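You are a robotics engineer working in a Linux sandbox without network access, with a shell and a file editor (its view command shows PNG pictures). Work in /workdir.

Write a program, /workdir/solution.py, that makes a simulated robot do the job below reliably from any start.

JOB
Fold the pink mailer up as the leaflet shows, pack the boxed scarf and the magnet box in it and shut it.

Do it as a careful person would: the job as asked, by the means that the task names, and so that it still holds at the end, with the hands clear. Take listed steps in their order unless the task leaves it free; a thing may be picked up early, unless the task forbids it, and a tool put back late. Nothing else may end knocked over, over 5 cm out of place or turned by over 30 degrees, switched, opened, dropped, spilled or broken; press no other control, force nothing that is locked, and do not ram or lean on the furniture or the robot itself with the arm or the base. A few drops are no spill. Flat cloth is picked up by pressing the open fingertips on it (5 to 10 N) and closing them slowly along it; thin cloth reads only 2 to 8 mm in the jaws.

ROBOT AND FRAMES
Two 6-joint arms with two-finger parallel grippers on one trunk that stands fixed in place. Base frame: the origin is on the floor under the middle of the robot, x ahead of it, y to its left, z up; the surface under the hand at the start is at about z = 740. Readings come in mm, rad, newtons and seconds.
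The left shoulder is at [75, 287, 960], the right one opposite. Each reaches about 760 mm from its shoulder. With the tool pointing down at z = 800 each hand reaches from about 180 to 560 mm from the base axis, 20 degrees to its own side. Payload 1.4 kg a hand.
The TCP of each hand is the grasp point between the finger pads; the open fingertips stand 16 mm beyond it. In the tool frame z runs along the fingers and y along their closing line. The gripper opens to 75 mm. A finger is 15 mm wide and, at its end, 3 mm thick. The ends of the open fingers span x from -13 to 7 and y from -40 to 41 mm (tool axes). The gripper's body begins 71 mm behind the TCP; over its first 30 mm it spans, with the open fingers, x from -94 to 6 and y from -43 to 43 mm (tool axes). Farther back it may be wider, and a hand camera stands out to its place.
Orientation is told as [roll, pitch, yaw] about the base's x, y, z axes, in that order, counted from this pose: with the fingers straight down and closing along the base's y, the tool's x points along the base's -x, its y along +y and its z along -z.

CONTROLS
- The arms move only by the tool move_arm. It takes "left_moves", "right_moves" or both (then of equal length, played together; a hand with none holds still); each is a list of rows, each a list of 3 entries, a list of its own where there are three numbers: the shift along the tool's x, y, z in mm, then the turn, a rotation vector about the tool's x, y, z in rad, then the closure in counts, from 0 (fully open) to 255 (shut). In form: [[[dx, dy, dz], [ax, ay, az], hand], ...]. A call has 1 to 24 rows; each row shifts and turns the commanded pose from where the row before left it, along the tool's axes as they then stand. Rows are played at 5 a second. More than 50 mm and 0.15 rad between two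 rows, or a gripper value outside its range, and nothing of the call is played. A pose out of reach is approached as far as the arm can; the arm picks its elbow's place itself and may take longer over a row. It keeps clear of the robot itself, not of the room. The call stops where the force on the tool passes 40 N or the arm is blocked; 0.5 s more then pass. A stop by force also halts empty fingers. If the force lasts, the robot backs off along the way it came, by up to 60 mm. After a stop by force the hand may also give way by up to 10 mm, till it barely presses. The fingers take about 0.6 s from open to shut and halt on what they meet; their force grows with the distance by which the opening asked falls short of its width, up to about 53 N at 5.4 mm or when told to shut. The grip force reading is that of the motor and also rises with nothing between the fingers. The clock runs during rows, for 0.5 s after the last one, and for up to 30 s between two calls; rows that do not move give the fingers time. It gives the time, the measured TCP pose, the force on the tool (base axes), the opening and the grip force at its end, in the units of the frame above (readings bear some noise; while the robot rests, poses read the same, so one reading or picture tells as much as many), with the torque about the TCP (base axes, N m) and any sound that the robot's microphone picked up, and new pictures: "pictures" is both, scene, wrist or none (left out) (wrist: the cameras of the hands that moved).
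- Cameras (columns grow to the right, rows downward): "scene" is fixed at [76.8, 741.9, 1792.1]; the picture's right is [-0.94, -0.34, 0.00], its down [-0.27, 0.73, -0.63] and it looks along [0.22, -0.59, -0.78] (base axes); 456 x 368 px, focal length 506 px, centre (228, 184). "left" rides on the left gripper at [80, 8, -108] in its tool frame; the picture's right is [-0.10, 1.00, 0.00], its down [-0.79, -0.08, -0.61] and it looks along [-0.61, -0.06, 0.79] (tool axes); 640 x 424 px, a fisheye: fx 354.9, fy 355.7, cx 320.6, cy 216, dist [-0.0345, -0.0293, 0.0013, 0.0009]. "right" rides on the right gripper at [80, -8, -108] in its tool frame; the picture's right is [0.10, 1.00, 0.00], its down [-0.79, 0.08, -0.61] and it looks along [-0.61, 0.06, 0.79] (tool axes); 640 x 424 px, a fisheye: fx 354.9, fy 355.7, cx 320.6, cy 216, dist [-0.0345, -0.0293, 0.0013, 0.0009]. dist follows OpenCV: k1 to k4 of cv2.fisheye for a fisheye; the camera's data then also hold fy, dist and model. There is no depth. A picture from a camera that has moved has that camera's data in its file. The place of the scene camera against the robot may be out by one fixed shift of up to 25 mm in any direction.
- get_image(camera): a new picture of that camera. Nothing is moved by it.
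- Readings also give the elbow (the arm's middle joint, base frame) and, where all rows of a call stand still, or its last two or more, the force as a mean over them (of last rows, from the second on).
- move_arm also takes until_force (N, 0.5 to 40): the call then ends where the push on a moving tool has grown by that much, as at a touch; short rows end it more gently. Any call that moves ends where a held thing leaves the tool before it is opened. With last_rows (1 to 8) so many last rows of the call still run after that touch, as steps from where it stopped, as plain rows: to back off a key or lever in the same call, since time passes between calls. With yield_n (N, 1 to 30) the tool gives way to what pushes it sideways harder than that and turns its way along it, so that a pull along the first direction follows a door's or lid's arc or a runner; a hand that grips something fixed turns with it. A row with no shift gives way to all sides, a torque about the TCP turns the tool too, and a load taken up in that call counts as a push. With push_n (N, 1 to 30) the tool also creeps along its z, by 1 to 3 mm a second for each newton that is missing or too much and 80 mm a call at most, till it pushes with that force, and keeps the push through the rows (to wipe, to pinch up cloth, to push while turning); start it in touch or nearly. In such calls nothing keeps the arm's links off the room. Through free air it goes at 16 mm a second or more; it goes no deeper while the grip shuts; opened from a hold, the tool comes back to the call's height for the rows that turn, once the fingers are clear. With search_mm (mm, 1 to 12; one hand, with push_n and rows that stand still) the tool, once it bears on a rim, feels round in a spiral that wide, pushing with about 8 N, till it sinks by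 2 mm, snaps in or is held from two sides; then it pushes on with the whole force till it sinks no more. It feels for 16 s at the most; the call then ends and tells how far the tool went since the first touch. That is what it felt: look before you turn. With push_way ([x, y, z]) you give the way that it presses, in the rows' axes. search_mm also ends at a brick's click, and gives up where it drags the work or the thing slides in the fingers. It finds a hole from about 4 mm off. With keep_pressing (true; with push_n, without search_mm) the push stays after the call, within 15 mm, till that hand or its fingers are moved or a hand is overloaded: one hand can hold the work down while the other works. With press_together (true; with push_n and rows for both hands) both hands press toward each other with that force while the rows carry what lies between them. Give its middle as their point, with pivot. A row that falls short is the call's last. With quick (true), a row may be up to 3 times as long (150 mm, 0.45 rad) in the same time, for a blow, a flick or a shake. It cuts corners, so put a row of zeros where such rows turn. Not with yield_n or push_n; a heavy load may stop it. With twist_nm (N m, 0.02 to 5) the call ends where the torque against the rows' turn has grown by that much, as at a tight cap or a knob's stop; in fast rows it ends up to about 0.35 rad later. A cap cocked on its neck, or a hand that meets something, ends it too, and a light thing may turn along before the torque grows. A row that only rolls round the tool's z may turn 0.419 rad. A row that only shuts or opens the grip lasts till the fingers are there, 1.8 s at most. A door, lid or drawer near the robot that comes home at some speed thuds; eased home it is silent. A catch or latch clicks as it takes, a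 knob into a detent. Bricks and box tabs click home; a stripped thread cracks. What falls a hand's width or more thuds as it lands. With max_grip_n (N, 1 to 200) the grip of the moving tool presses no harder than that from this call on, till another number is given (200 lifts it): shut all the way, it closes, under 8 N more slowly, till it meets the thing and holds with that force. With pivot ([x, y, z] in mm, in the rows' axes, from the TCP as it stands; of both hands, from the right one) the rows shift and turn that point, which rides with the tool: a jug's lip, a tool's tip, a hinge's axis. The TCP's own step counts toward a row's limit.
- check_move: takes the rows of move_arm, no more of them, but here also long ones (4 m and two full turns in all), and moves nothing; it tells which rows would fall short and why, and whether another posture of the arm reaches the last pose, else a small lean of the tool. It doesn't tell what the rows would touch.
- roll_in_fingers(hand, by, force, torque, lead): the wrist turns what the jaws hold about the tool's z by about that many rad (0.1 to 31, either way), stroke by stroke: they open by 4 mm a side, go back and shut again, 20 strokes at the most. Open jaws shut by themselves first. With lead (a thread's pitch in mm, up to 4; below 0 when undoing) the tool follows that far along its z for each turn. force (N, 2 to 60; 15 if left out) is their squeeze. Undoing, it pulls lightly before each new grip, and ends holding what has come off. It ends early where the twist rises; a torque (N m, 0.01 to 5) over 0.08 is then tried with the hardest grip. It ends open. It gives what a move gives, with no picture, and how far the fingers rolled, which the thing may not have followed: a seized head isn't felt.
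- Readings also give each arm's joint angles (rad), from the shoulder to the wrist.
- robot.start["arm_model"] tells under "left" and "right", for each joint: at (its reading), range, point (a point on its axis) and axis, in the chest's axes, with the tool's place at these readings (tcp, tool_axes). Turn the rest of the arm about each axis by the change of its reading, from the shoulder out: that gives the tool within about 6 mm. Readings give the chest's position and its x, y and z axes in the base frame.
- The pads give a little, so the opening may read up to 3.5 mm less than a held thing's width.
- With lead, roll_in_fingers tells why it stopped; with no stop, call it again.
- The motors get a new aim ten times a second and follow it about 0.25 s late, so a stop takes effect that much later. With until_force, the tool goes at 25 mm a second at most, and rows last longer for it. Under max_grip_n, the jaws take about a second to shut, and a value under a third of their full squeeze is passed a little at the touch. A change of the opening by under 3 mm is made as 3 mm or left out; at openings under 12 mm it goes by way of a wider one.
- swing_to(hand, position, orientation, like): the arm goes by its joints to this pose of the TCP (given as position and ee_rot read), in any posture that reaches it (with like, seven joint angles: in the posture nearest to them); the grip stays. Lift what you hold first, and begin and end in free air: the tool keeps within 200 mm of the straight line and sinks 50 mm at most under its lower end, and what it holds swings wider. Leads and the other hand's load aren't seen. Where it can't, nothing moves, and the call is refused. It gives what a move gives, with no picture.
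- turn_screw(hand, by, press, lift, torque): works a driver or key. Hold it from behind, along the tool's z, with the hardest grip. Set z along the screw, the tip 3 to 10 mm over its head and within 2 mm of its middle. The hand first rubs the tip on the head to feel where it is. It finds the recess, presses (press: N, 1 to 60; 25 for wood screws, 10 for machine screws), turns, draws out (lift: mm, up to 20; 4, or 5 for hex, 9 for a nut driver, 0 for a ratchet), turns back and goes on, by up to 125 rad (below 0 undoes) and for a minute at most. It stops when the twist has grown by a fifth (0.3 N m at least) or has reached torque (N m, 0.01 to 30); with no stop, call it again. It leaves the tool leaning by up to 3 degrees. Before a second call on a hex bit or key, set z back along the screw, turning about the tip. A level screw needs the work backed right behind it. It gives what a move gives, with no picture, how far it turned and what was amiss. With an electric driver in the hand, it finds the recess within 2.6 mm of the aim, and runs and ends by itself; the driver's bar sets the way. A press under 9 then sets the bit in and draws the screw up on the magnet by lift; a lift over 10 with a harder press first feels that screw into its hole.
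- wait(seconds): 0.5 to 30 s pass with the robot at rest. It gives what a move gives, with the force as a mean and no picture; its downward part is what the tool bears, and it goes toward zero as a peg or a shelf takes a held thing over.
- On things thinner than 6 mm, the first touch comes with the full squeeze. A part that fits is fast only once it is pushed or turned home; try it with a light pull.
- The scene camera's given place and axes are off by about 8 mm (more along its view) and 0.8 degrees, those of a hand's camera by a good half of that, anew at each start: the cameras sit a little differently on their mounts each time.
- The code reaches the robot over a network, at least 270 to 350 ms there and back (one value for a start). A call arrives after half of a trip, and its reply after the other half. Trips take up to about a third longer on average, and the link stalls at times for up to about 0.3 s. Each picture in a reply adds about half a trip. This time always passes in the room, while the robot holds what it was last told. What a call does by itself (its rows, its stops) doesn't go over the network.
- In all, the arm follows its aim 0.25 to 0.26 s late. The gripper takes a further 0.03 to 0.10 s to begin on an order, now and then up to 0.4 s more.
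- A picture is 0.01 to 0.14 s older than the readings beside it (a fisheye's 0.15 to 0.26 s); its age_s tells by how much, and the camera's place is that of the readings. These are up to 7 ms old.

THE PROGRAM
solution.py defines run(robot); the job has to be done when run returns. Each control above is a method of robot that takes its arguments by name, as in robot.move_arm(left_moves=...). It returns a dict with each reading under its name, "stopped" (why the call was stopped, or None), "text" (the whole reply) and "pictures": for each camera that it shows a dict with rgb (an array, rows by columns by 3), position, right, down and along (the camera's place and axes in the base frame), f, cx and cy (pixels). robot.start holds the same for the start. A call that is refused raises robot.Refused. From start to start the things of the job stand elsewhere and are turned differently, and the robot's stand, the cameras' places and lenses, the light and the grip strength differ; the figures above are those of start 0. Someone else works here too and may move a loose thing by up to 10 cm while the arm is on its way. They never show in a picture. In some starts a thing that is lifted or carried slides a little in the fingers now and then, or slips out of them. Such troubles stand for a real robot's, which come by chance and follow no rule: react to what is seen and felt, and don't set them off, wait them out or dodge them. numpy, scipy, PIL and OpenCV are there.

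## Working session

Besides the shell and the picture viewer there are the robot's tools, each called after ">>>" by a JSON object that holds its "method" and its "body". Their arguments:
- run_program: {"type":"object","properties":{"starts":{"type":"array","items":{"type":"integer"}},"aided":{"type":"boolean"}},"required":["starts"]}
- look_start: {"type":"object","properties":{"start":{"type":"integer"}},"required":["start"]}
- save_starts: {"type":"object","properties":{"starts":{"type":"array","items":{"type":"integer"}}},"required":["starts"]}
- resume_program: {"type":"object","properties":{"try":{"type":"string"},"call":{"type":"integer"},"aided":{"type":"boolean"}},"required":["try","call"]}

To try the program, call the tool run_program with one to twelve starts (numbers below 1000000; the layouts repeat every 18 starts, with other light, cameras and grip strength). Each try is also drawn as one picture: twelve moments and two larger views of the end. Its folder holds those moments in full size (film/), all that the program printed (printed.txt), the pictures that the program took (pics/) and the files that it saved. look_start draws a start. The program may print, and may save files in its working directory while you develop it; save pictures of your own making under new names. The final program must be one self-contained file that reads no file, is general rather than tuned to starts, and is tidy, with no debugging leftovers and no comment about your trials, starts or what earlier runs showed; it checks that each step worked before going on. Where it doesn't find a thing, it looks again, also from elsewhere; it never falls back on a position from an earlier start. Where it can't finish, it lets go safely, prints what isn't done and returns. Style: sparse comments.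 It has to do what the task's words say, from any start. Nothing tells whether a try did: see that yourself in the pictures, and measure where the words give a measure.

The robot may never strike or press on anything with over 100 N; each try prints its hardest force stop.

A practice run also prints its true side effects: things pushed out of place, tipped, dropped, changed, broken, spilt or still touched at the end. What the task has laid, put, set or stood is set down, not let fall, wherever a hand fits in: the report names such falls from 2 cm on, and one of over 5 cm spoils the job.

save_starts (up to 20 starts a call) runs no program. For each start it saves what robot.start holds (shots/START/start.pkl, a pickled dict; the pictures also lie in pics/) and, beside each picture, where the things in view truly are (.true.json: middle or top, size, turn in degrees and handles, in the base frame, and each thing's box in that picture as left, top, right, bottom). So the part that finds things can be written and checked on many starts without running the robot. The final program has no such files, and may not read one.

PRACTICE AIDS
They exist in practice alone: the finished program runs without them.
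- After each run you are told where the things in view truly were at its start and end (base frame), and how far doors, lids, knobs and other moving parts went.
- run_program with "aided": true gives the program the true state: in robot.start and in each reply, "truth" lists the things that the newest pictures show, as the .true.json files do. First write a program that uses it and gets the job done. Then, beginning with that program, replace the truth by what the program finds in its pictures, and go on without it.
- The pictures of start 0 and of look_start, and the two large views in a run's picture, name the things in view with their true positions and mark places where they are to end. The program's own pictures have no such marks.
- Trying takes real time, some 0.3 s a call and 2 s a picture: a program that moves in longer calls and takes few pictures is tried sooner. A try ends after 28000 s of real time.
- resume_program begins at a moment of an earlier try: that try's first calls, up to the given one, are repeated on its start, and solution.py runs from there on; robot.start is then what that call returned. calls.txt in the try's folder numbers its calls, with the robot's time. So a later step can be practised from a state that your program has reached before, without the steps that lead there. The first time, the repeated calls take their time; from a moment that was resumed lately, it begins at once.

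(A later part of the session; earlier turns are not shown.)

>>> {"method": "run_program", "body": {"starts": [0,3,7,9,12,13], "aided": true}}

```text
start 0: the program ran to its end; ended at 599 s after 292 calls; force stops 5, the hardest at 42 N; side effects: mailer is still touched; mailer right inner is still touched; picture: runs/038_start0/film.png
truly, at the start (base frame, mm): pink mailer middle [331.0, -80.0, 741.0], turned -90.0 degrees; boxed scarf middle [385.0, 270.0, 749.0], turned -118.0 degrees; pink mailer inside top [335.0, -80.0, 743.0], turned -90.0 degrees; magnet box middle [381.0, -399.0, 748.0], turned -89.0 degrees; pink mailer right front ear middle [248.0, -189.0, 741.0], turned to -0.0 degrees (shut 90.0, open 0.0); pink mailer left front ear middle [248.0, 29.0, 741.0], turned to -0.0 degrees (shut 90.0, open 0.0); pink mailer right outer wall middle [331.0, -199.0, 741.0], turned to -0.0 degrees (shut 90.0, open 0.0); pink mailer right wall top middle [331.0, -233.0, 741.0], turned to 0.0 degrees (shut 90.0, open 0.0); pink mailer left wall top middle [331.0, 73.0, 741.0], turned to 0.0 degrees (shut 90.0, open 0.0); pink mailer left outer wall middle [331.0, 39.0, 741.0], turned to -0.0 degrees (shut 90.0, open 0.0); pink mailer left inner wall middle [331.0, 106.0, 741.0], turned to 0.0 degrees (shut 90.0, open 0.0); pink mailer front wall middle [247.0, -80.0, 741.0], turned to 0.0 degrees (shut 90.0, open 0.0); pink mailer right inner wall middle [331.0, -266.0, 741.0], turned to 0.0 degrees (shut 90.0, open 0.0); pink mailer right back ear middle [414.0, -189.0, 741.0], turned to 0.0 degrees (shut 90.0, open 0.0); pink mailer back wall middle [416.0, -80.0, 741.0], turned to -0.0 degrees (shut 90.0, open 0.0); pink mailer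 left back ear middle [414.0, 29.0, 741.0], turned to 0.0 degrees (shut 90.0, open 0.0)
truly, at the end (base frame, mm): pink mailer middle [413.0, -97.0, 741.0], turned -89.0 degrees; boxed scarf middle [385.0, 270.0, 749.0], turned -118.0 degrees; pink mailer inside top [417.0, -97.0, 743.0], turned -89.0 degrees; magnet box middle [381.0, -399.0, 748.0], turned -89.0 degrees; pink mailer left front ear middle [371.0, -7.0, 776.0], turned to 77.8 degrees (shut 90.0, open 0.0); pink mailer right front ear middle [373.0, -182.0, 777.0], turned to 89.3 degrees (shut 90.0, open 0.0); pink mailer left back ear middle [444.0, -14.0, 772.0], turned to 96.2 degrees (shut 90.0, open 0.0); pink mailer right inner wall middle [414.0, -261.0, 778.0], turned to 31.5 degrees (shut 90.0, open 0.0); pink mailer left outer wall middle [411.0, 22.0, 742.0], turned to 0.5 degrees (shut 90.0, open 0.0); pink mailer right outer wall middle [414.0, -216.0, 744.0], turned to 3.9 degrees (shut 90.0, open 0.0); pink mailer right back ear middle [446.0, -181.0, 772.0], turned to 90.4 degrees (shut 90.0, open 0.0); pink mailer front wall middle [349.0, -97.0, 770.0], turned to 72.1 degrees (shut 90.0, open 0.0); pink mailer right wall top middle [414.0, -249.0, 748.0], turned to 35.4 degrees (shut 90.0, open 0.0); pink mailer back wall middle [468.0, -96.0, 772.0], turned to 86.3 degrees (shut 90.0, open 0.0); pink mailer right lid wing middle [477.0, -195.0, 855.0], turned to -1.5 degrees (shut 90.0, open 0.0); pink mailer left wall top middle [411.0, 56.0, 742.0], turned to -0.1 degrees (shut 90.0, open 0.0)
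truly, parts that move: pink mailer right front ear turns from 90 (shut) to 0 (open) degrees: -0 at the start, -40.6 to 157.9 on the way, 89.3 at the end; pink mailer left front ear turns from 90 (shut) to 0 (open) degrees: -0 at the start, -32.4 to 162.9 on the way, 77.8 at the end; pink mailer right outer wall turns from 90 (shut) to 0 (open) degrees: -0 at the start, -0 to 90.2 on the way, 3.9 at the end; pink mailer right wall top turns from 90 (shut) to 0 (open) degrees: 0 at the start, 0 to 100.5 on the way, 35.4 at the end; pink mailer left wall top turns from 90 (shut) to 0 (open) degrees: 0 at the start, -0.1 to 0 on the way, -0.1 at the end; pink mailer left outer wall turns from 90 (shut) to 0 (open) degrees: -0 at the start, -0.2 to 3.1 on the way, 0.5 at the end; pink mailer left inner wall turns from 90 (shut) to 0 (open) degrees: 0 at the start, -0.1 to 0 on the way, -0.1 at the end; pink mailer front wall turns from 90 (shut) to 0 (open) degrees: 0 at the start, 0 to 149.9 on the way, 72.1 at the end
 j.arms[j.first]; j.fold_side(w.other); j.unhold(w); w.expect(fear=(82, 14)); j.hold_wall(w.other)
                                         ~~~~~~~~~~~^^^^^^^^^
  File "solution.py", line 1201, in fold_side
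    raise Trouble('a side wall did not latch')
<run_path>.Trouble: a side wall did not latch

start 3: the program ran to its end; ended at 644 s after 316 calls; force stops 0; side effects: mailer is still touched; mailer left inner is still touched; picture: runs/038_start3/film.png
truly, at the start (base frame, mm): pink mailer middle [431.0, 20.0, 741.0], turned -90.0 degrees; boxed scarf middle [455.0, 356.0, 749.0], turned -77.0 degrees; pink mailer inside top [435.0, 20.0, 743.0], turned -90.0 degrees; magnet box middle [462.0, -308.0, 748.0], turned -95.0 degrees; pink mailer right front ear middle [348.0, -89.0, 741.0], turned to -0.0 degrees (shut 90.0, open 0.0); pink mailer front wall middle [347.0, 20.0, 741.0], turned to 0.0 degrees (shut 90.0, open 0.0); pink mailer right outer wall middle [431.0, -99.0, 741.0], turned to -0.0 degrees (shut 90.0, open 0.0); pink mailer right wall top middle [431.0, -133.0, 741.0], turned to 0.0 degrees (shut 90.0, open 0.0); pink mailer right inner wall middle [431.0, -166.0, 741.0], turned to 0.0 degrees (shut 90.0, open 0.0); pink mailer left front ear middle [348.0, 129.0, 741.0], turned to -0.0 degrees (shut 90.0, open 0.0); pink mailer right back ear middle [514.0, -89.0, 741.0], turned to 0.0 degrees (shut 90.0, open 0.0); pink mailer back wall middle [516.0, 20.0, 741.0], turned to -0.0 degrees (shut 90.0, open 0.0); pink mailer left outer wall middle [431.0, 139.0, 741.0], turned to -0.0 degrees (shut 90.0, open 0.0); pink mailer left inner wall middle [431.0, 206.0, 741.0], turned to 0.0 degrees (shut 90.0, open 0.0); pink mailer left wall top middle [431.0, 173.0, 741.0], turned to 0.0 degrees (shut 90.0, open 0.0); pink mailer right lid wing middle [599.0, -79.0, 741.0], turned to 0.0 degrees (shut 90.0, open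 0.0)
truly, at the end (base frame, mm): pink mailer middle [408.0, 21.0, 741.0], turned -88.0 degrees; boxed scarf middle [455.0, 356.0, 749.0], turned -77.0 degrees; pink mailer inside top [412.0, 21.0, 743.0], turned -88.0 degrees; magnet box middle [462.0, -308.0, 748.0], turned -95.0 degrees; pink mailer right front ear middle [381.0, -66.0, 770.0], turned to 88.3 degrees (shut 90.0, open 0.0); pink mailer left inner wall middle [404.0, 135.0, 791.0], turned to 65.3 degrees (shut 90.0, open 0.0); pink mailer left front ear middle [375.0, 102.0, 770.0], turned to 96.0 degrees (shut 90.0, open 0.0); pink mailer right back ear middle [445.0, -65.0, 773.0], turned to 85.4 degrees (shut 90.0, open 0.0); pink mailer left wall top middle [403.0, 162.0, 775.0], turned to 60.6 degrees (shut 90.0, open 0.0); pink mailer left outer wall middle [404.0, 136.0, 757.0], turned to 29.3 degrees (shut 90.0, open 0.0); pink mailer front wall middle [354.0, 19.0, 772.0], turned to 90.4 degrees (shut 90.0, open 0.0); pink mailer right outer wall middle [412.0, -98.0, 742.0], turned to 0.4 degrees (shut 90.0, open 0.0); pink mailer left back ear middle [439.0, 109.0, 773.0], turned to 85.7 degrees (shut 90.0, open 0.0); pink mailer back wall middle [466.0, 23.0, 772.0], turned to 83.6 degrees (shut 90.0, open 0.0); pink mailer right wall top middle [413.0, -132.0, 742.0], turned to -0.1 degrees (shut 90.0, open 0.0); pink mailer left lid wing middle [470.0, 122.0, 855.0], turned to 1.1 degrees (shut 90.0, open 0.0)
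truly, parts that move: pink mailer right front ear turns from 90 (shut) to 0 (open) degrees: -0 at the start, -36.2 to 150 on the way, 88.3 at the end; pink mailer front wall turns from 90 (shut) to 0 (open) degrees: 0 at the start, 0 to 150.9 on the way, 90.4 at the end; pink mailer right outer wall turns from 90 (shut) to 0 (open) degrees: -0 at the start, -0 to 1.6 on the way, 0.4 at the end; pink mailer right wall top turns from 90 (shut) to 0 (open) degrees: 0 at the start, -0.1 to 0 on the way, -0.1 at the end; pink mailer right inner wall turns from 90 (shut) to 0 (open) degrees: 0 at the start, 0 to 0.1 on the way, -0 at the end; pink mailer left front ear turns from 90 (shut) to 0 (open) degrees: -0 at the start, -44.7 to 165.8 on the way, 96 at the end; pink mailer right back ear turns from 90 (shut) to 0 (open) degrees: 0 at the start, -28.8 to 145.4 on the way, 85.4 at the end; pink mailer back wall turns from 90 (shut) to 0 (open) degrees: -0 at the start, -0 to 148.9 on the way, 83.6 at the end
 j.arms[j.first]; j.fold_side(w.other); j.unhold(w); w.expect(fear=(82, 14)); j.hold_wall(w.other)
                                         ~~~~~~~~~~~^^^^^^^^^
  File "solution.py", line 1201, in fold_side
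    raise Trouble('a side wall did not latch')
<run_path>.Trouble: a side wall did not latch

start 7: the program ran to its end; ended at 638 s after 317 calls; force stops 4, the hardest at 46 N; side effects: mailer is still touched; mailer right side is still touched; mailer front is still touched; mailer left front ear is still touched; picture: runs/038_start7/film.png
truly, at the start (base frame, mm): pink mailer middle [381.0, -130.0, 741.0], turned -90.0 degrees; boxed scarf middle [431.0, 229.0, 749.0], turned -64.0 degrees; pink mailer inside top [385.0, -130.0, 743.0], turned -90.0 degrees; magnet box middle [430.0, -450.0, 748.0], turned -90.0 degrees; pink mailer left front ear middle [298.0, -21.0, 741.0], turned to -0.0 degrees (shut 90.0, open 0.0); pink mailer right inner wall middle [381.0, -316.0, 741.0], turned to 0.0 degrees (shut 90.0, open 0.0); pink mailer right wall top middle [381.0, -283.0, 741.0], turned to 0.0 degrees (shut 90.0, open 0.0); pink mailer right outer wall middle [381.0, -249.0, 741.0], turned to -0.0 degrees (shut 90.0, open 0.0); pink mailer right front ear middle [298.0, -239.0, 741.0], turned to -0.0 degrees (shut 90.0, open 0.0); pink mailer left wall top middle [381.0, 23.0, 741.0], turned to 0.0 degrees (shut 90.0, open 0.0); pink mailer left inner wall middle [381.0, 56.0, 741.0], turned to 0.0 degrees (shut 90.0, open 0.0); pink mailer left outer wall middle [381.0, -11.0, 741.0], turned to -0.0 degrees (shut 90.0, open 0.0); pink mailer right back ear middle [464.0, -239.0, 741.0], turned to 0.0 degrees (shut 90.0, open 0.0); pink mailer front wall middle [297.0, -130.0, 741.0], turned to 0.0 degrees (shut 90.0, open 0.0); pink mailer left back ear middle [464.0, -21.0, 741.0], turned to 0.0 degrees (shut 90.0, open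 0.0); pink mailer back wall middle [466.0, -130.0, 741.0], turned to -0.0 degrees (shut 90.0, open 0.0)
truly, at the end (base frame, mm): pink mailer middle [429.0, -162.0, 752.0], turned -92.0 degrees; boxed scarf middle [431.0, 229.0, 749.0], turned -64.0 degrees; pink mailer inside top [433.0, -162.0, 754.0], turned -92.0 degrees; magnet box middle [430.0, -450.0, 748.0], turned -90.0 degrees; pink mailer right front ear middle [395.0, -238.0, 793.0], turned to 97.9 degrees (shut 90.0, open 0.0); pink mailer right inner wall middle [426.0, -273.0, 840.0], turned to 70.0 degrees (shut 90.0, open 0.0); pink mailer right outer wall middle [426.0, -269.0, 787.0], turned to 43.7 degrees (shut 90.0, open 0.0); pink mailer right wall top middle [425.0, -290.0, 814.0], turned to 7.6 degrees (shut 90.0, open 0.0); pink mailer left back ear middle [464.0, -77.0, 772.0], turned to 96.3 degrees (shut 90.0, open 0.0); pink mailer left front ear middle [394.0, -56.0, 769.0], turned to 44.8 degrees (shut 90.0, open 0.0); pink mailer right back ear middle [458.0, -245.0, 793.0], turned to 84.9 degrees (shut 90.0, open 0.0); pink mailer left outer wall middle [433.0, -43.0, 741.0], turned to 7.3 degrees (shut 90.0, open 0.0); pink mailer front wall middle [374.0, -156.0, 782.0], turned to 86.7 degrees (shut 90.0, open 0.0); pink mailer back wall middle [485.0, -160.0, 783.0], turned to 87.7 degrees (shut 90.0, open 0.0); pink mailer left wall top middle [434.0, -10.0, 742.0], turned to 1.0 degrees (shut 90.0, open 0.0); pink mailer right lid wing middle [484.0, -248.0, 878.0], turned to 1.1 degrees (shut 90.0, open 0.0)
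truly, parts that move: pink mailer left front ear turns from 90 (shut) to 0 (open) degrees: -0 at the start, -33.1 to 162.7 on the way, 44.8 at the end; pink mailer right inner wall turns from 90 (shut) to 0 (open) degrees: 0 at the start, -1.6 to 121.2 on the way, 70 at the end; pink mailer right wall top turns from 90 (shut) to 0 (open) degrees: 0 at the start, -9.5 to 98.4 on the way, 7.6 at the end; pink mailer right outer wall turns from 90 (shut) to 0 (open) degrees: -0 at the start, -0 to 90.3 on the way, 43.7 at the end; pink mailer right front ear turns from 90 (shut) to 0 (open) degrees: -0 at the start, -40.4 to 172 on the way, 97.9 at the end; pink mailer left wall top turns from 90 (shut) to 0 (open) degrees: 0 at the start, -0.1 to 1 on the way, 1 at the end; pink mailer left inner wall turns from 90 (shut) to 0 (open) degrees: 0 at the start, 0 to 0.1 on the way, -0 at the end; pink mailer left outer wall turns from 90 (shut) to 0 (open) degrees: -0 at the start, -0 to 19.8 on the way, 7.3 at the end
 j.arms[j.first]; j.fold_side(w.other); j.unhold(w); w.expect(fear=(82, 14)); j.hold_wall(w.other)
                                         ~~~~~~~~~~~^^^^^^^^^
  File "solution.py", line 1201, in fold_side
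    raise Trouble('a side wall did not latch')
<run_path>.Trouble: a side wall did not latch

start 9: the program ran to its end; ended at 747 s after 383 calls; force stops 1, the hardest at 42 N; side effects: mailer right roll is still touched; mailer right inner is still touched; mailer left side is still touched; mailer left inner is still touched; picture: runs/038_start9/film.png
truly, at the start (base frame, mm): pink mailer middle [381.0, 70.0, 741.0], turned -90.0 degrees; boxed scarf middle [460.0, 415.0, 749.0], turned -60.0 degrees; pink mailer inside top [385.0, 70.0, 743.0], turned -90.0 degrees; magnet box middle [408.0, -241.0, 748.0], turned -82.0 degrees; pink mailer left front ear middle [298.0, 179.0, 741.0], turned to -0.0 degrees (shut 90.0, open 0.0); pink mailer right front ear middle [298.0, -39.0, 741.0], turned to -0.0 degrees (shut 90.0, open 0.0); pink mailer left outer wall middle [381.0, 189.0, 741.0], turned to -0.0 degrees (shut 90.0, open 0.0); pink mailer left wall top middle [381.0, 223.0, 741.0], turned to 0.0 degrees (shut 90.0, open 0.0); pink mailer front wall middle [297.0, 70.0, 741.0], turned to 0.0 degrees (shut 90.0, open 0.0); pink mailer right outer wall middle [381.0, -49.0, 741.0], turned to -0.0 degrees (shut 90.0, open 0.0); pink mailer right wall top middle [381.0, -83.0, 741.0], turned to 0.0 degrees (shut 90.0, open 0.0); pink mailer left inner wall middle [381.0, 256.0, 741.0], turned to 0.0 degrees (shut 90.0, open 0.0); pink mailer right inner wall middle [381.0, -116.0, 741.0], turned to 0.0 degrees (shut 90.0, open 0.0); pink mailer left back ear middle [464.0, 179.0, 741.0], turned to 0.0 degrees (shut 90.0, open 0.0); pink mailer right back ear middle [464.0, -39.0, 741.0], turned to 0.0 degrees (shut 90.0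, open 0.0); pink mailer back wall middle [466.0, 70.0, 741.0], turned to -0.0 degrees (shut 90.0, open 0.0)
truly, at the end (base frame, mm): pink mailer middle [428.0, 82.0, 741.0], turned -91.0 degrees; boxed scarf middle [460.0, 415.0, 749.0], turned -60.0 degrees; magnet box middle [408.0, -241.0, 748.0], turned -82.0 degrees; pink mailer left wall top middle [429.0, 166.0, 803.0], turned to 82.5 degrees (shut 90.0, open 0.0); pink mailer left front ear middle [399.0, 167.0, 771.0], turned to 90.0 degrees (shut 90.0, open 0.0); pink mailer left inner wall middle [429.0, 163.0, 773.0], turned to 97.9 degrees (shut 90.0, open 0.0); pink mailer left outer wall middle [430.0, 170.0, 772.0], turned to 90.4 degrees (shut 90.0, open 0.0); pink mailer right inner wall middle [425.0, -28.0, 793.0], turned to 65.7 degrees (shut 90.0, open 0.0); pink mailer right wall top middle [424.0, -57.0, 780.0], turned to 59.2 degrees (shut 90.0, open 0.0); pink mailer right front ear middle [395.0, 2.0, 771.0], turned to 100.9 degrees (shut 90.0, open 0.0); pink mailer right outer wall middle [425.0, -32.0, 759.0], turned to 34.6 degrees (shut 90.0, open 0.0); pink mailer right back ear middle [457.0, -7.0, 771.0], turned to 82.2 degrees (shut 90.0, open 0.0); pink mailer right lid wing middle [482.0, -19.0, 855.0], turned to -1.1 degrees (shut 90.0, open 0.0); pink mailer front wall middle [373.0, 83.0, 772.0], turned to 89.4 degrees (shut 90.0, open 0.0); pink mailer left lid wing middle [486.0, 180.0, 855.0], turned to 1.2 degrees (shut 90.0, open 0.0); pink mailer back wall middle [482.0, 80.0, 772.0], turned to 88.4 degrees (shut 90.0, open 0.0)
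truly, parts that move: pink mailer left front ear turns from 90 (shut) to 0 (open) degrees: -0 at the start, -45.7 to 145.2 on the way, 90 at the end; pink mailer right front ear turns from 90 (shut) to 0 (open) degrees: -0 at the start, -34.9 to 169.6 on the way, 100.9 at the end; pink mailer left outer wall turns from 90 (shut) to 0 (open) degrees: -0 at the start, -0 to 90.4 on the way, 90.4 at the end; pink mailer left wall top turns from 90 (shut) to 0 (open) degrees: 0 at the start, 0 to 98.3 on the way, 82.5 at the end; pink mailer front wall turns from 90 (shut) to 0 (open) degrees: 0 at the start, 0 to 151.3 on the way, 89.4 at the end; pink mailer right outer wall turns from 90 (shut) to 0 (open) degrees: -0 at the start, -0.1 to 90.4 on the way, 34.6 at the end; pink mailer right wall top turns from 90 (shut) to 0 (open) degrees: 0 at the start, 0 to 99.2 on the way, 59.2 at the end; pink mailer left inner wall turns from 90 (shut) to 0 (open) degrees: 0 at the start, -1.6 to 108.8 on the way, 97.9 at the end
__name__)
    ~^^^
  File "solution.py", line 1629, in s_side2
    def s_side2(j): j.fold_side(j.arms[j.first])
                    ~~~~~~~~~~~^^^^^^^^^^^^^^^^^
  File "solution.py", line 1201, in fold_side
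    raise Trouble('a side wall did not latch')
<run_path>.Trouble: a side wall did not latch

start 12: the program ran to its end; ended at 620 s after 298 calls; force stops 0; side effects: mailer is still touched; mailer right inner is still touched; picture: runs/038_start12/film.png
truly, at the start (base frame, mm): pink mailer middle [481.0, -30.0, 741.0], turned -90.0 degrees; boxed scarf middle [518.0, 343.0, 749.0], turned -65.0 degrees; pink mailer inside top [485.0, -30.0, 743.0], turned -90.0 degrees; magnet box middle [527.0, -358.0, 748.0], turned -98.0 degrees; pink mailer right front ear middle [398.0, -139.0, 741.0], turned to -0.0 degrees (shut 90.0, open 0.0); pink mailer front wall middle [397.0, -30.0, 741.0], turned to 0.0 degrees (shut 90.0, open 0.0); pink mailer right outer wall middle [481.0, -149.0, 741.0], turned to -0.0 degrees (shut 90.0, open 0.0); pink mailer right wall top middle [481.0, -183.0, 741.0], turned to 0.0 degrees (shut 90.0, open 0.0); pink mailer right inner wall middle [481.0, -216.0, 741.0], turned to 0.0 degrees (shut 90.0, open 0.0); pink mailer left front ear middle [398.0, 79.0, 741.0], turned to -0.0 degrees (shut 90.0, open 0.0); pink mailer right back ear middle [564.0, -138.0, 741.0], turned to 0.0 degrees (shut 90.0, open 0.0); pink mailer back wall middle [566.0, -30.0, 741.0], turned to -0.0 degrees (shut 90.0, open 0.0); pink mailer left outer wall middle [481.0, 89.0, 741.0], turned to -0.0 degrees (shut 90.0, open 0.0); pink mailer left wall top middle [481.0, 123.0, 741.0], turned to 0.0 degrees (shut 90.0, open 0.0); pink mailer left back ear middle [564.0, 79.0, 741.0], turned to 0.0 degrees (shut 90.0, open 0.0); pink mailer right lid wing middle [649.0, -129.0, 741.0], turned to 0.0 degrees (shut 90.0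, open 0.0)
truly, at the end (base frame, mm): pink mailer middle [434.0, -40.0, 741.0], turned -86.0 degrees; boxed scarf middle [518.0, 343.0, 749.0], turned -65.0 degrees; pink mailer inside top [438.0, -40.0, 743.0], turned -86.0 degrees; magnet box middle [527.0, -358.0, 748.0], turned -98.0 degrees; pink mailer right front ear middle [400.0, -134.0, 776.0], turned to 74.9 degrees (shut 90.0, open 0.0); pink mailer left front ear middle [386.0, 49.0, 776.0], turned to 71.5 degrees (shut 90.0, open 0.0); pink mailer left back ear middle [465.0, 44.0, 775.0], turned to 98.2 degrees (shut 90.0, open 0.0); pink mailer right inner wall middle [447.0, -201.0, 778.0], turned to 40.6 degrees (shut 90.0, open 0.0); pink mailer left outer wall middle [425.0, 79.0, 742.0], turned to 0.1 degrees (shut 90.0, open 0.0); pink mailer front wall middle [371.0, -45.0, 770.0], turned to 72.3 degrees (shut 90.0, open 0.0); pink mailer right outer wall middle [443.0, -158.0, 743.0], turned to 3.0 degrees (shut 90.0, open 0.0); pink mailer right wall top middle [446.0, -192.0, 747.0], turned to 32.8 degrees (shut 90.0, open 0.0); pink mailer right back ear middle [478.0, -119.0, 775.0], turned to 96.5 degrees (shut 90.0, open 0.0); pink mailer back wall middle [495.0, -35.0, 771.0], turned to 76.7 degrees (shut 90.0, open 0.0); pink mailer left wall top middle [422.0, 113.0, 742.0], turned to -0.0 degrees (shut 90.0, open 0.0); pink mailer right lid wing middle [523.0, -133.0, 852.0], turned to -1.2 degrees (shut 90.0, open 0.0)
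truly, parts that move: pink mailer right front ear turns from 90 (shut) to 0 (open) degrees: -0 at the start, -42 to 156.9 on the way, 74.9 at the end; pink mailer front wall turns from 90 (shut) to 0 (open) degrees: 0 at the start, 0 to 150.3 on the way, 72.3 at the end; pink mailer right outer wall turns from 90 (shut) to 0 (open) degrees: -0 at the start, -0 to 90.4 on the way, 3 at the end; pink mailer right wall top turns from 90 (shut) to 0 (open) degrees: 0 at the start, -0.1 to 98.7 on the way, 32.8 at the end; pink mailer right inner wall turns from 90 (shut) to 0 (open) degrees: 0 at the start, -1.2 to 111.8 on the way, 40.6 at the end; pink mailer left front ear turns from 90 (shut) to 0 (open) degrees: -0 at the start, -32.1 to 170.1 on the way, 71.5 at the end; pink mailer right back ear turns from 90 (shut) to 0 (open) degrees: 0 at the start, -14.4 to 162.5 on the way, 96.5 at the end; pink mailer back wall turns from 90 (shut) to 0 (open) degrees: -0 at the start, -0 to 148.7 on the way, 76.7 at the end
 j.arms[j.first]; j.fold_side(w.other); j.unhold(w); w.expect(fear=(82, 14)); j.hold_wall(w.other)
                                         ~~~~~~~~~~~^^^^^^^^^
  File "solution.py", line 1201, in fold_side
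    raise Trouble('a side wall did not latch')
<run_path>.Trouble: a side wall did not latch

start 13: the program ran to its end; ended at 712 s after 354 calls; force stops 0; side effects: mailer is still touched; mailer left inner is still touched; picture: runs/038_start13/film.png
truly, at the start (base frame, mm): pink mailer middle [481.0, 20.0, 741.0], turned -90.0 degrees; boxed scarf middle [505.0, 341.0, 749.0], turned -107.0 degrees; pink mailer inside top [485.0, 20.0, 743.0], turned -90.0 degrees; magnet box middle [543.0, -303.0, 748.0], turned -86.0 degrees; pink mailer left inner wall middle [481.0, 206.0, 741.0], turned to 0.0 degrees (shut 90.0, open 0.0); pink mailer left front ear middle [398.0, 129.0, 741.0], turned to -0.0 degrees (shut 90.0, open 0.0); pink mailer right inner wall middle [481.0, -166.0, 741.0], turned to 0.0 degrees (shut 90.0, open 0.0)
truly, at the end (base frame, mm): pink mailer middle [420.0, 26.0, 741.0], turned -88.0 degrees; boxed scarf middle [505.0, 341.0, 749.0], turned -107.0 degrees; pink mailer inside top [424.0, 26.0, 743.0], turned -88.0 degrees; magnet box middle [543.0, -303.0, 748.0], turned -86.0 degrees; pink mailer right front ear middle [386.0, -67.0, 774.0], turned to 73.4 degrees (shut 90.0, open 0.0); pink mailer left front ear middle [380.0, 117.0, 774.0], turned to 71.5 degrees (shut 90.0, open 0.0); pink mailer right back ear middle [458.0, -56.0, 774.0], turned to 93.1 degrees (shut 90.0, open 0.0); pink mailer right outer wall middle [424.0, -93.0, 742.0], turned to 0.3 degrees (shut 90.0, open 0.0); pink mailer left inner wall middle [415.0, 178.0, 789.0], turned to 42.6 degrees (shut 90.0, open 0.0); pink mailer left back ear middle [452.0, 113.0, 774.0], turned to 86.9 degrees (shut 90.0, open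 0.0); pink mailer front wall middle [360.0, 24.0, 771.0], turned to 79.8 degrees (shut 90.0, open 0.0); pink mailer left outer wall middle [416.0, 145.0, 747.0], turned to 11.2 degrees (shut 90.0, open 0.0); pink mailer left wall top middle [415.0, 177.0, 756.0], turned to 37.9 degrees (shut 90.0, open 0.0); pink mailer left lid wing middle [487.0, 128.0, 854.0], turned to 1.2 degrees (shut 90.0, open 0.0); pink mailer back wall middle [478.0, 28.0, 772.0], turned to 80.8 degrees (shut 90.0, open 0.0); pink mailer right wall top middle [425.0, -127.0, 742.0], turned to -0.0 degrees (shut 90.0, open 0.0)
truly, parts that move: pink mailer left inner wall turns from 90 (shut) to 0 (open) degrees: 0 at the start, -1 to 112 on the way, 42.6 at the end; pink mailer left front ear turns from 90 (shut) to 0 (open) degrees: -0 at the start, -44.4 to 154.4 on the way, 71.5 at the end; pink mailer right inner wall turns from 90 (shut) to 0 (open) degrees: 0 at the start, 0 to 0 on the way, -0 at the end; pink mailer left outer wall turns from 90 (shut) to 0 (open) degrees: -0 at the start, -0.7 to 90.2 on the way, 11.2 at the end; pink mailer left wall top turns from 90 (shut) to 0 (open) degrees: 0 at the start, 0 to 88 on the way, 37.9 at the end; pink mailer right outer wall turns from 90 (shut) to 0 (open) degrees: -0 at the start, -0 to 0.6 on the way, 0.3 at the end; pink mailer right wall top turns from 90 (shut) to 0 (open) degrees: 0 at the start, 0 to 0 on the way, -0 at the end; pink mailer right front ear turns from 90 (shut) to 0 (open) degrees: -0 at the start, -35.1 to 153.7 on the way, 73.4 at the end
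 j.arms[j.first]; j.fold_side(w.other); j.unhold(w); w.expect(fear=(82, 14)); j.hold_wall(w.other)
                                         ~~~~~~~~~~~^^^^^^^^^
  File "solution.py", line 1201, in fold_side
    raise Trouble('a side wall did not latch')
<run_path>.Trouble: a side wall did not latch
```

```bash
cd /workdir && ls runs | tail -12 && wc -l dev/*.py && cat tmp/v.sh
```

```text
037_start0
037_start10
037_start13
037_start16
037_start2
037_start9
038_start0
038_start12
038_start13
038_start3
038_start7
038_start9
    63 dev/base1.py
    33 dev/cam.py
    54 dev/clear.py
   127 dev/dev.py
    15 dev/ev.py
    47 dev/exp.py
   342 dev/eye.py
     6 dev/film.py
    27 dev/fork.py
    13 dev/hdr.py
     4 dev/ids.py
   682 dev/job.py
    93 dev/kin.py
    55 dev/model.py
     8 dev/off.py
    14 dev/rep.py
   287 dev/rig.py
    13 dev/sheet.py
   207 dev/sim.py
    85 dev/track0.py
     9 dev/try.py
    29 dev/var.py
    25 dev/x1.py
     5 dev/x10.py
    64 dev/x2.py
    80 dev/x3.py
    89 dev/x4.py
    65 dev/x5.py
    70 dev/x6.py
    28 dev/x7.py
    47 dev/x8.py
    27 dev/x9.py
  2713 total
# v.sh run from to
sed -n "/=== $2/,/=== ${3:-zzz}/p" runs/$1/out.txt | sed 's/\.0\b//g; s/ tilt 0//; s/ moved \[[^]]*\]//; s/ est .*//; s/wing[LR]-[0-9]* //; s/  */ /g; s/\[ /[/g; s/fear/f/g; s/bear/b/g; s/outer/o/g; s/inner/i/g; s/top/t/g; s/front/F/; s/back/B/; s/, /,/g' | cut -c1-${W:-190}
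```

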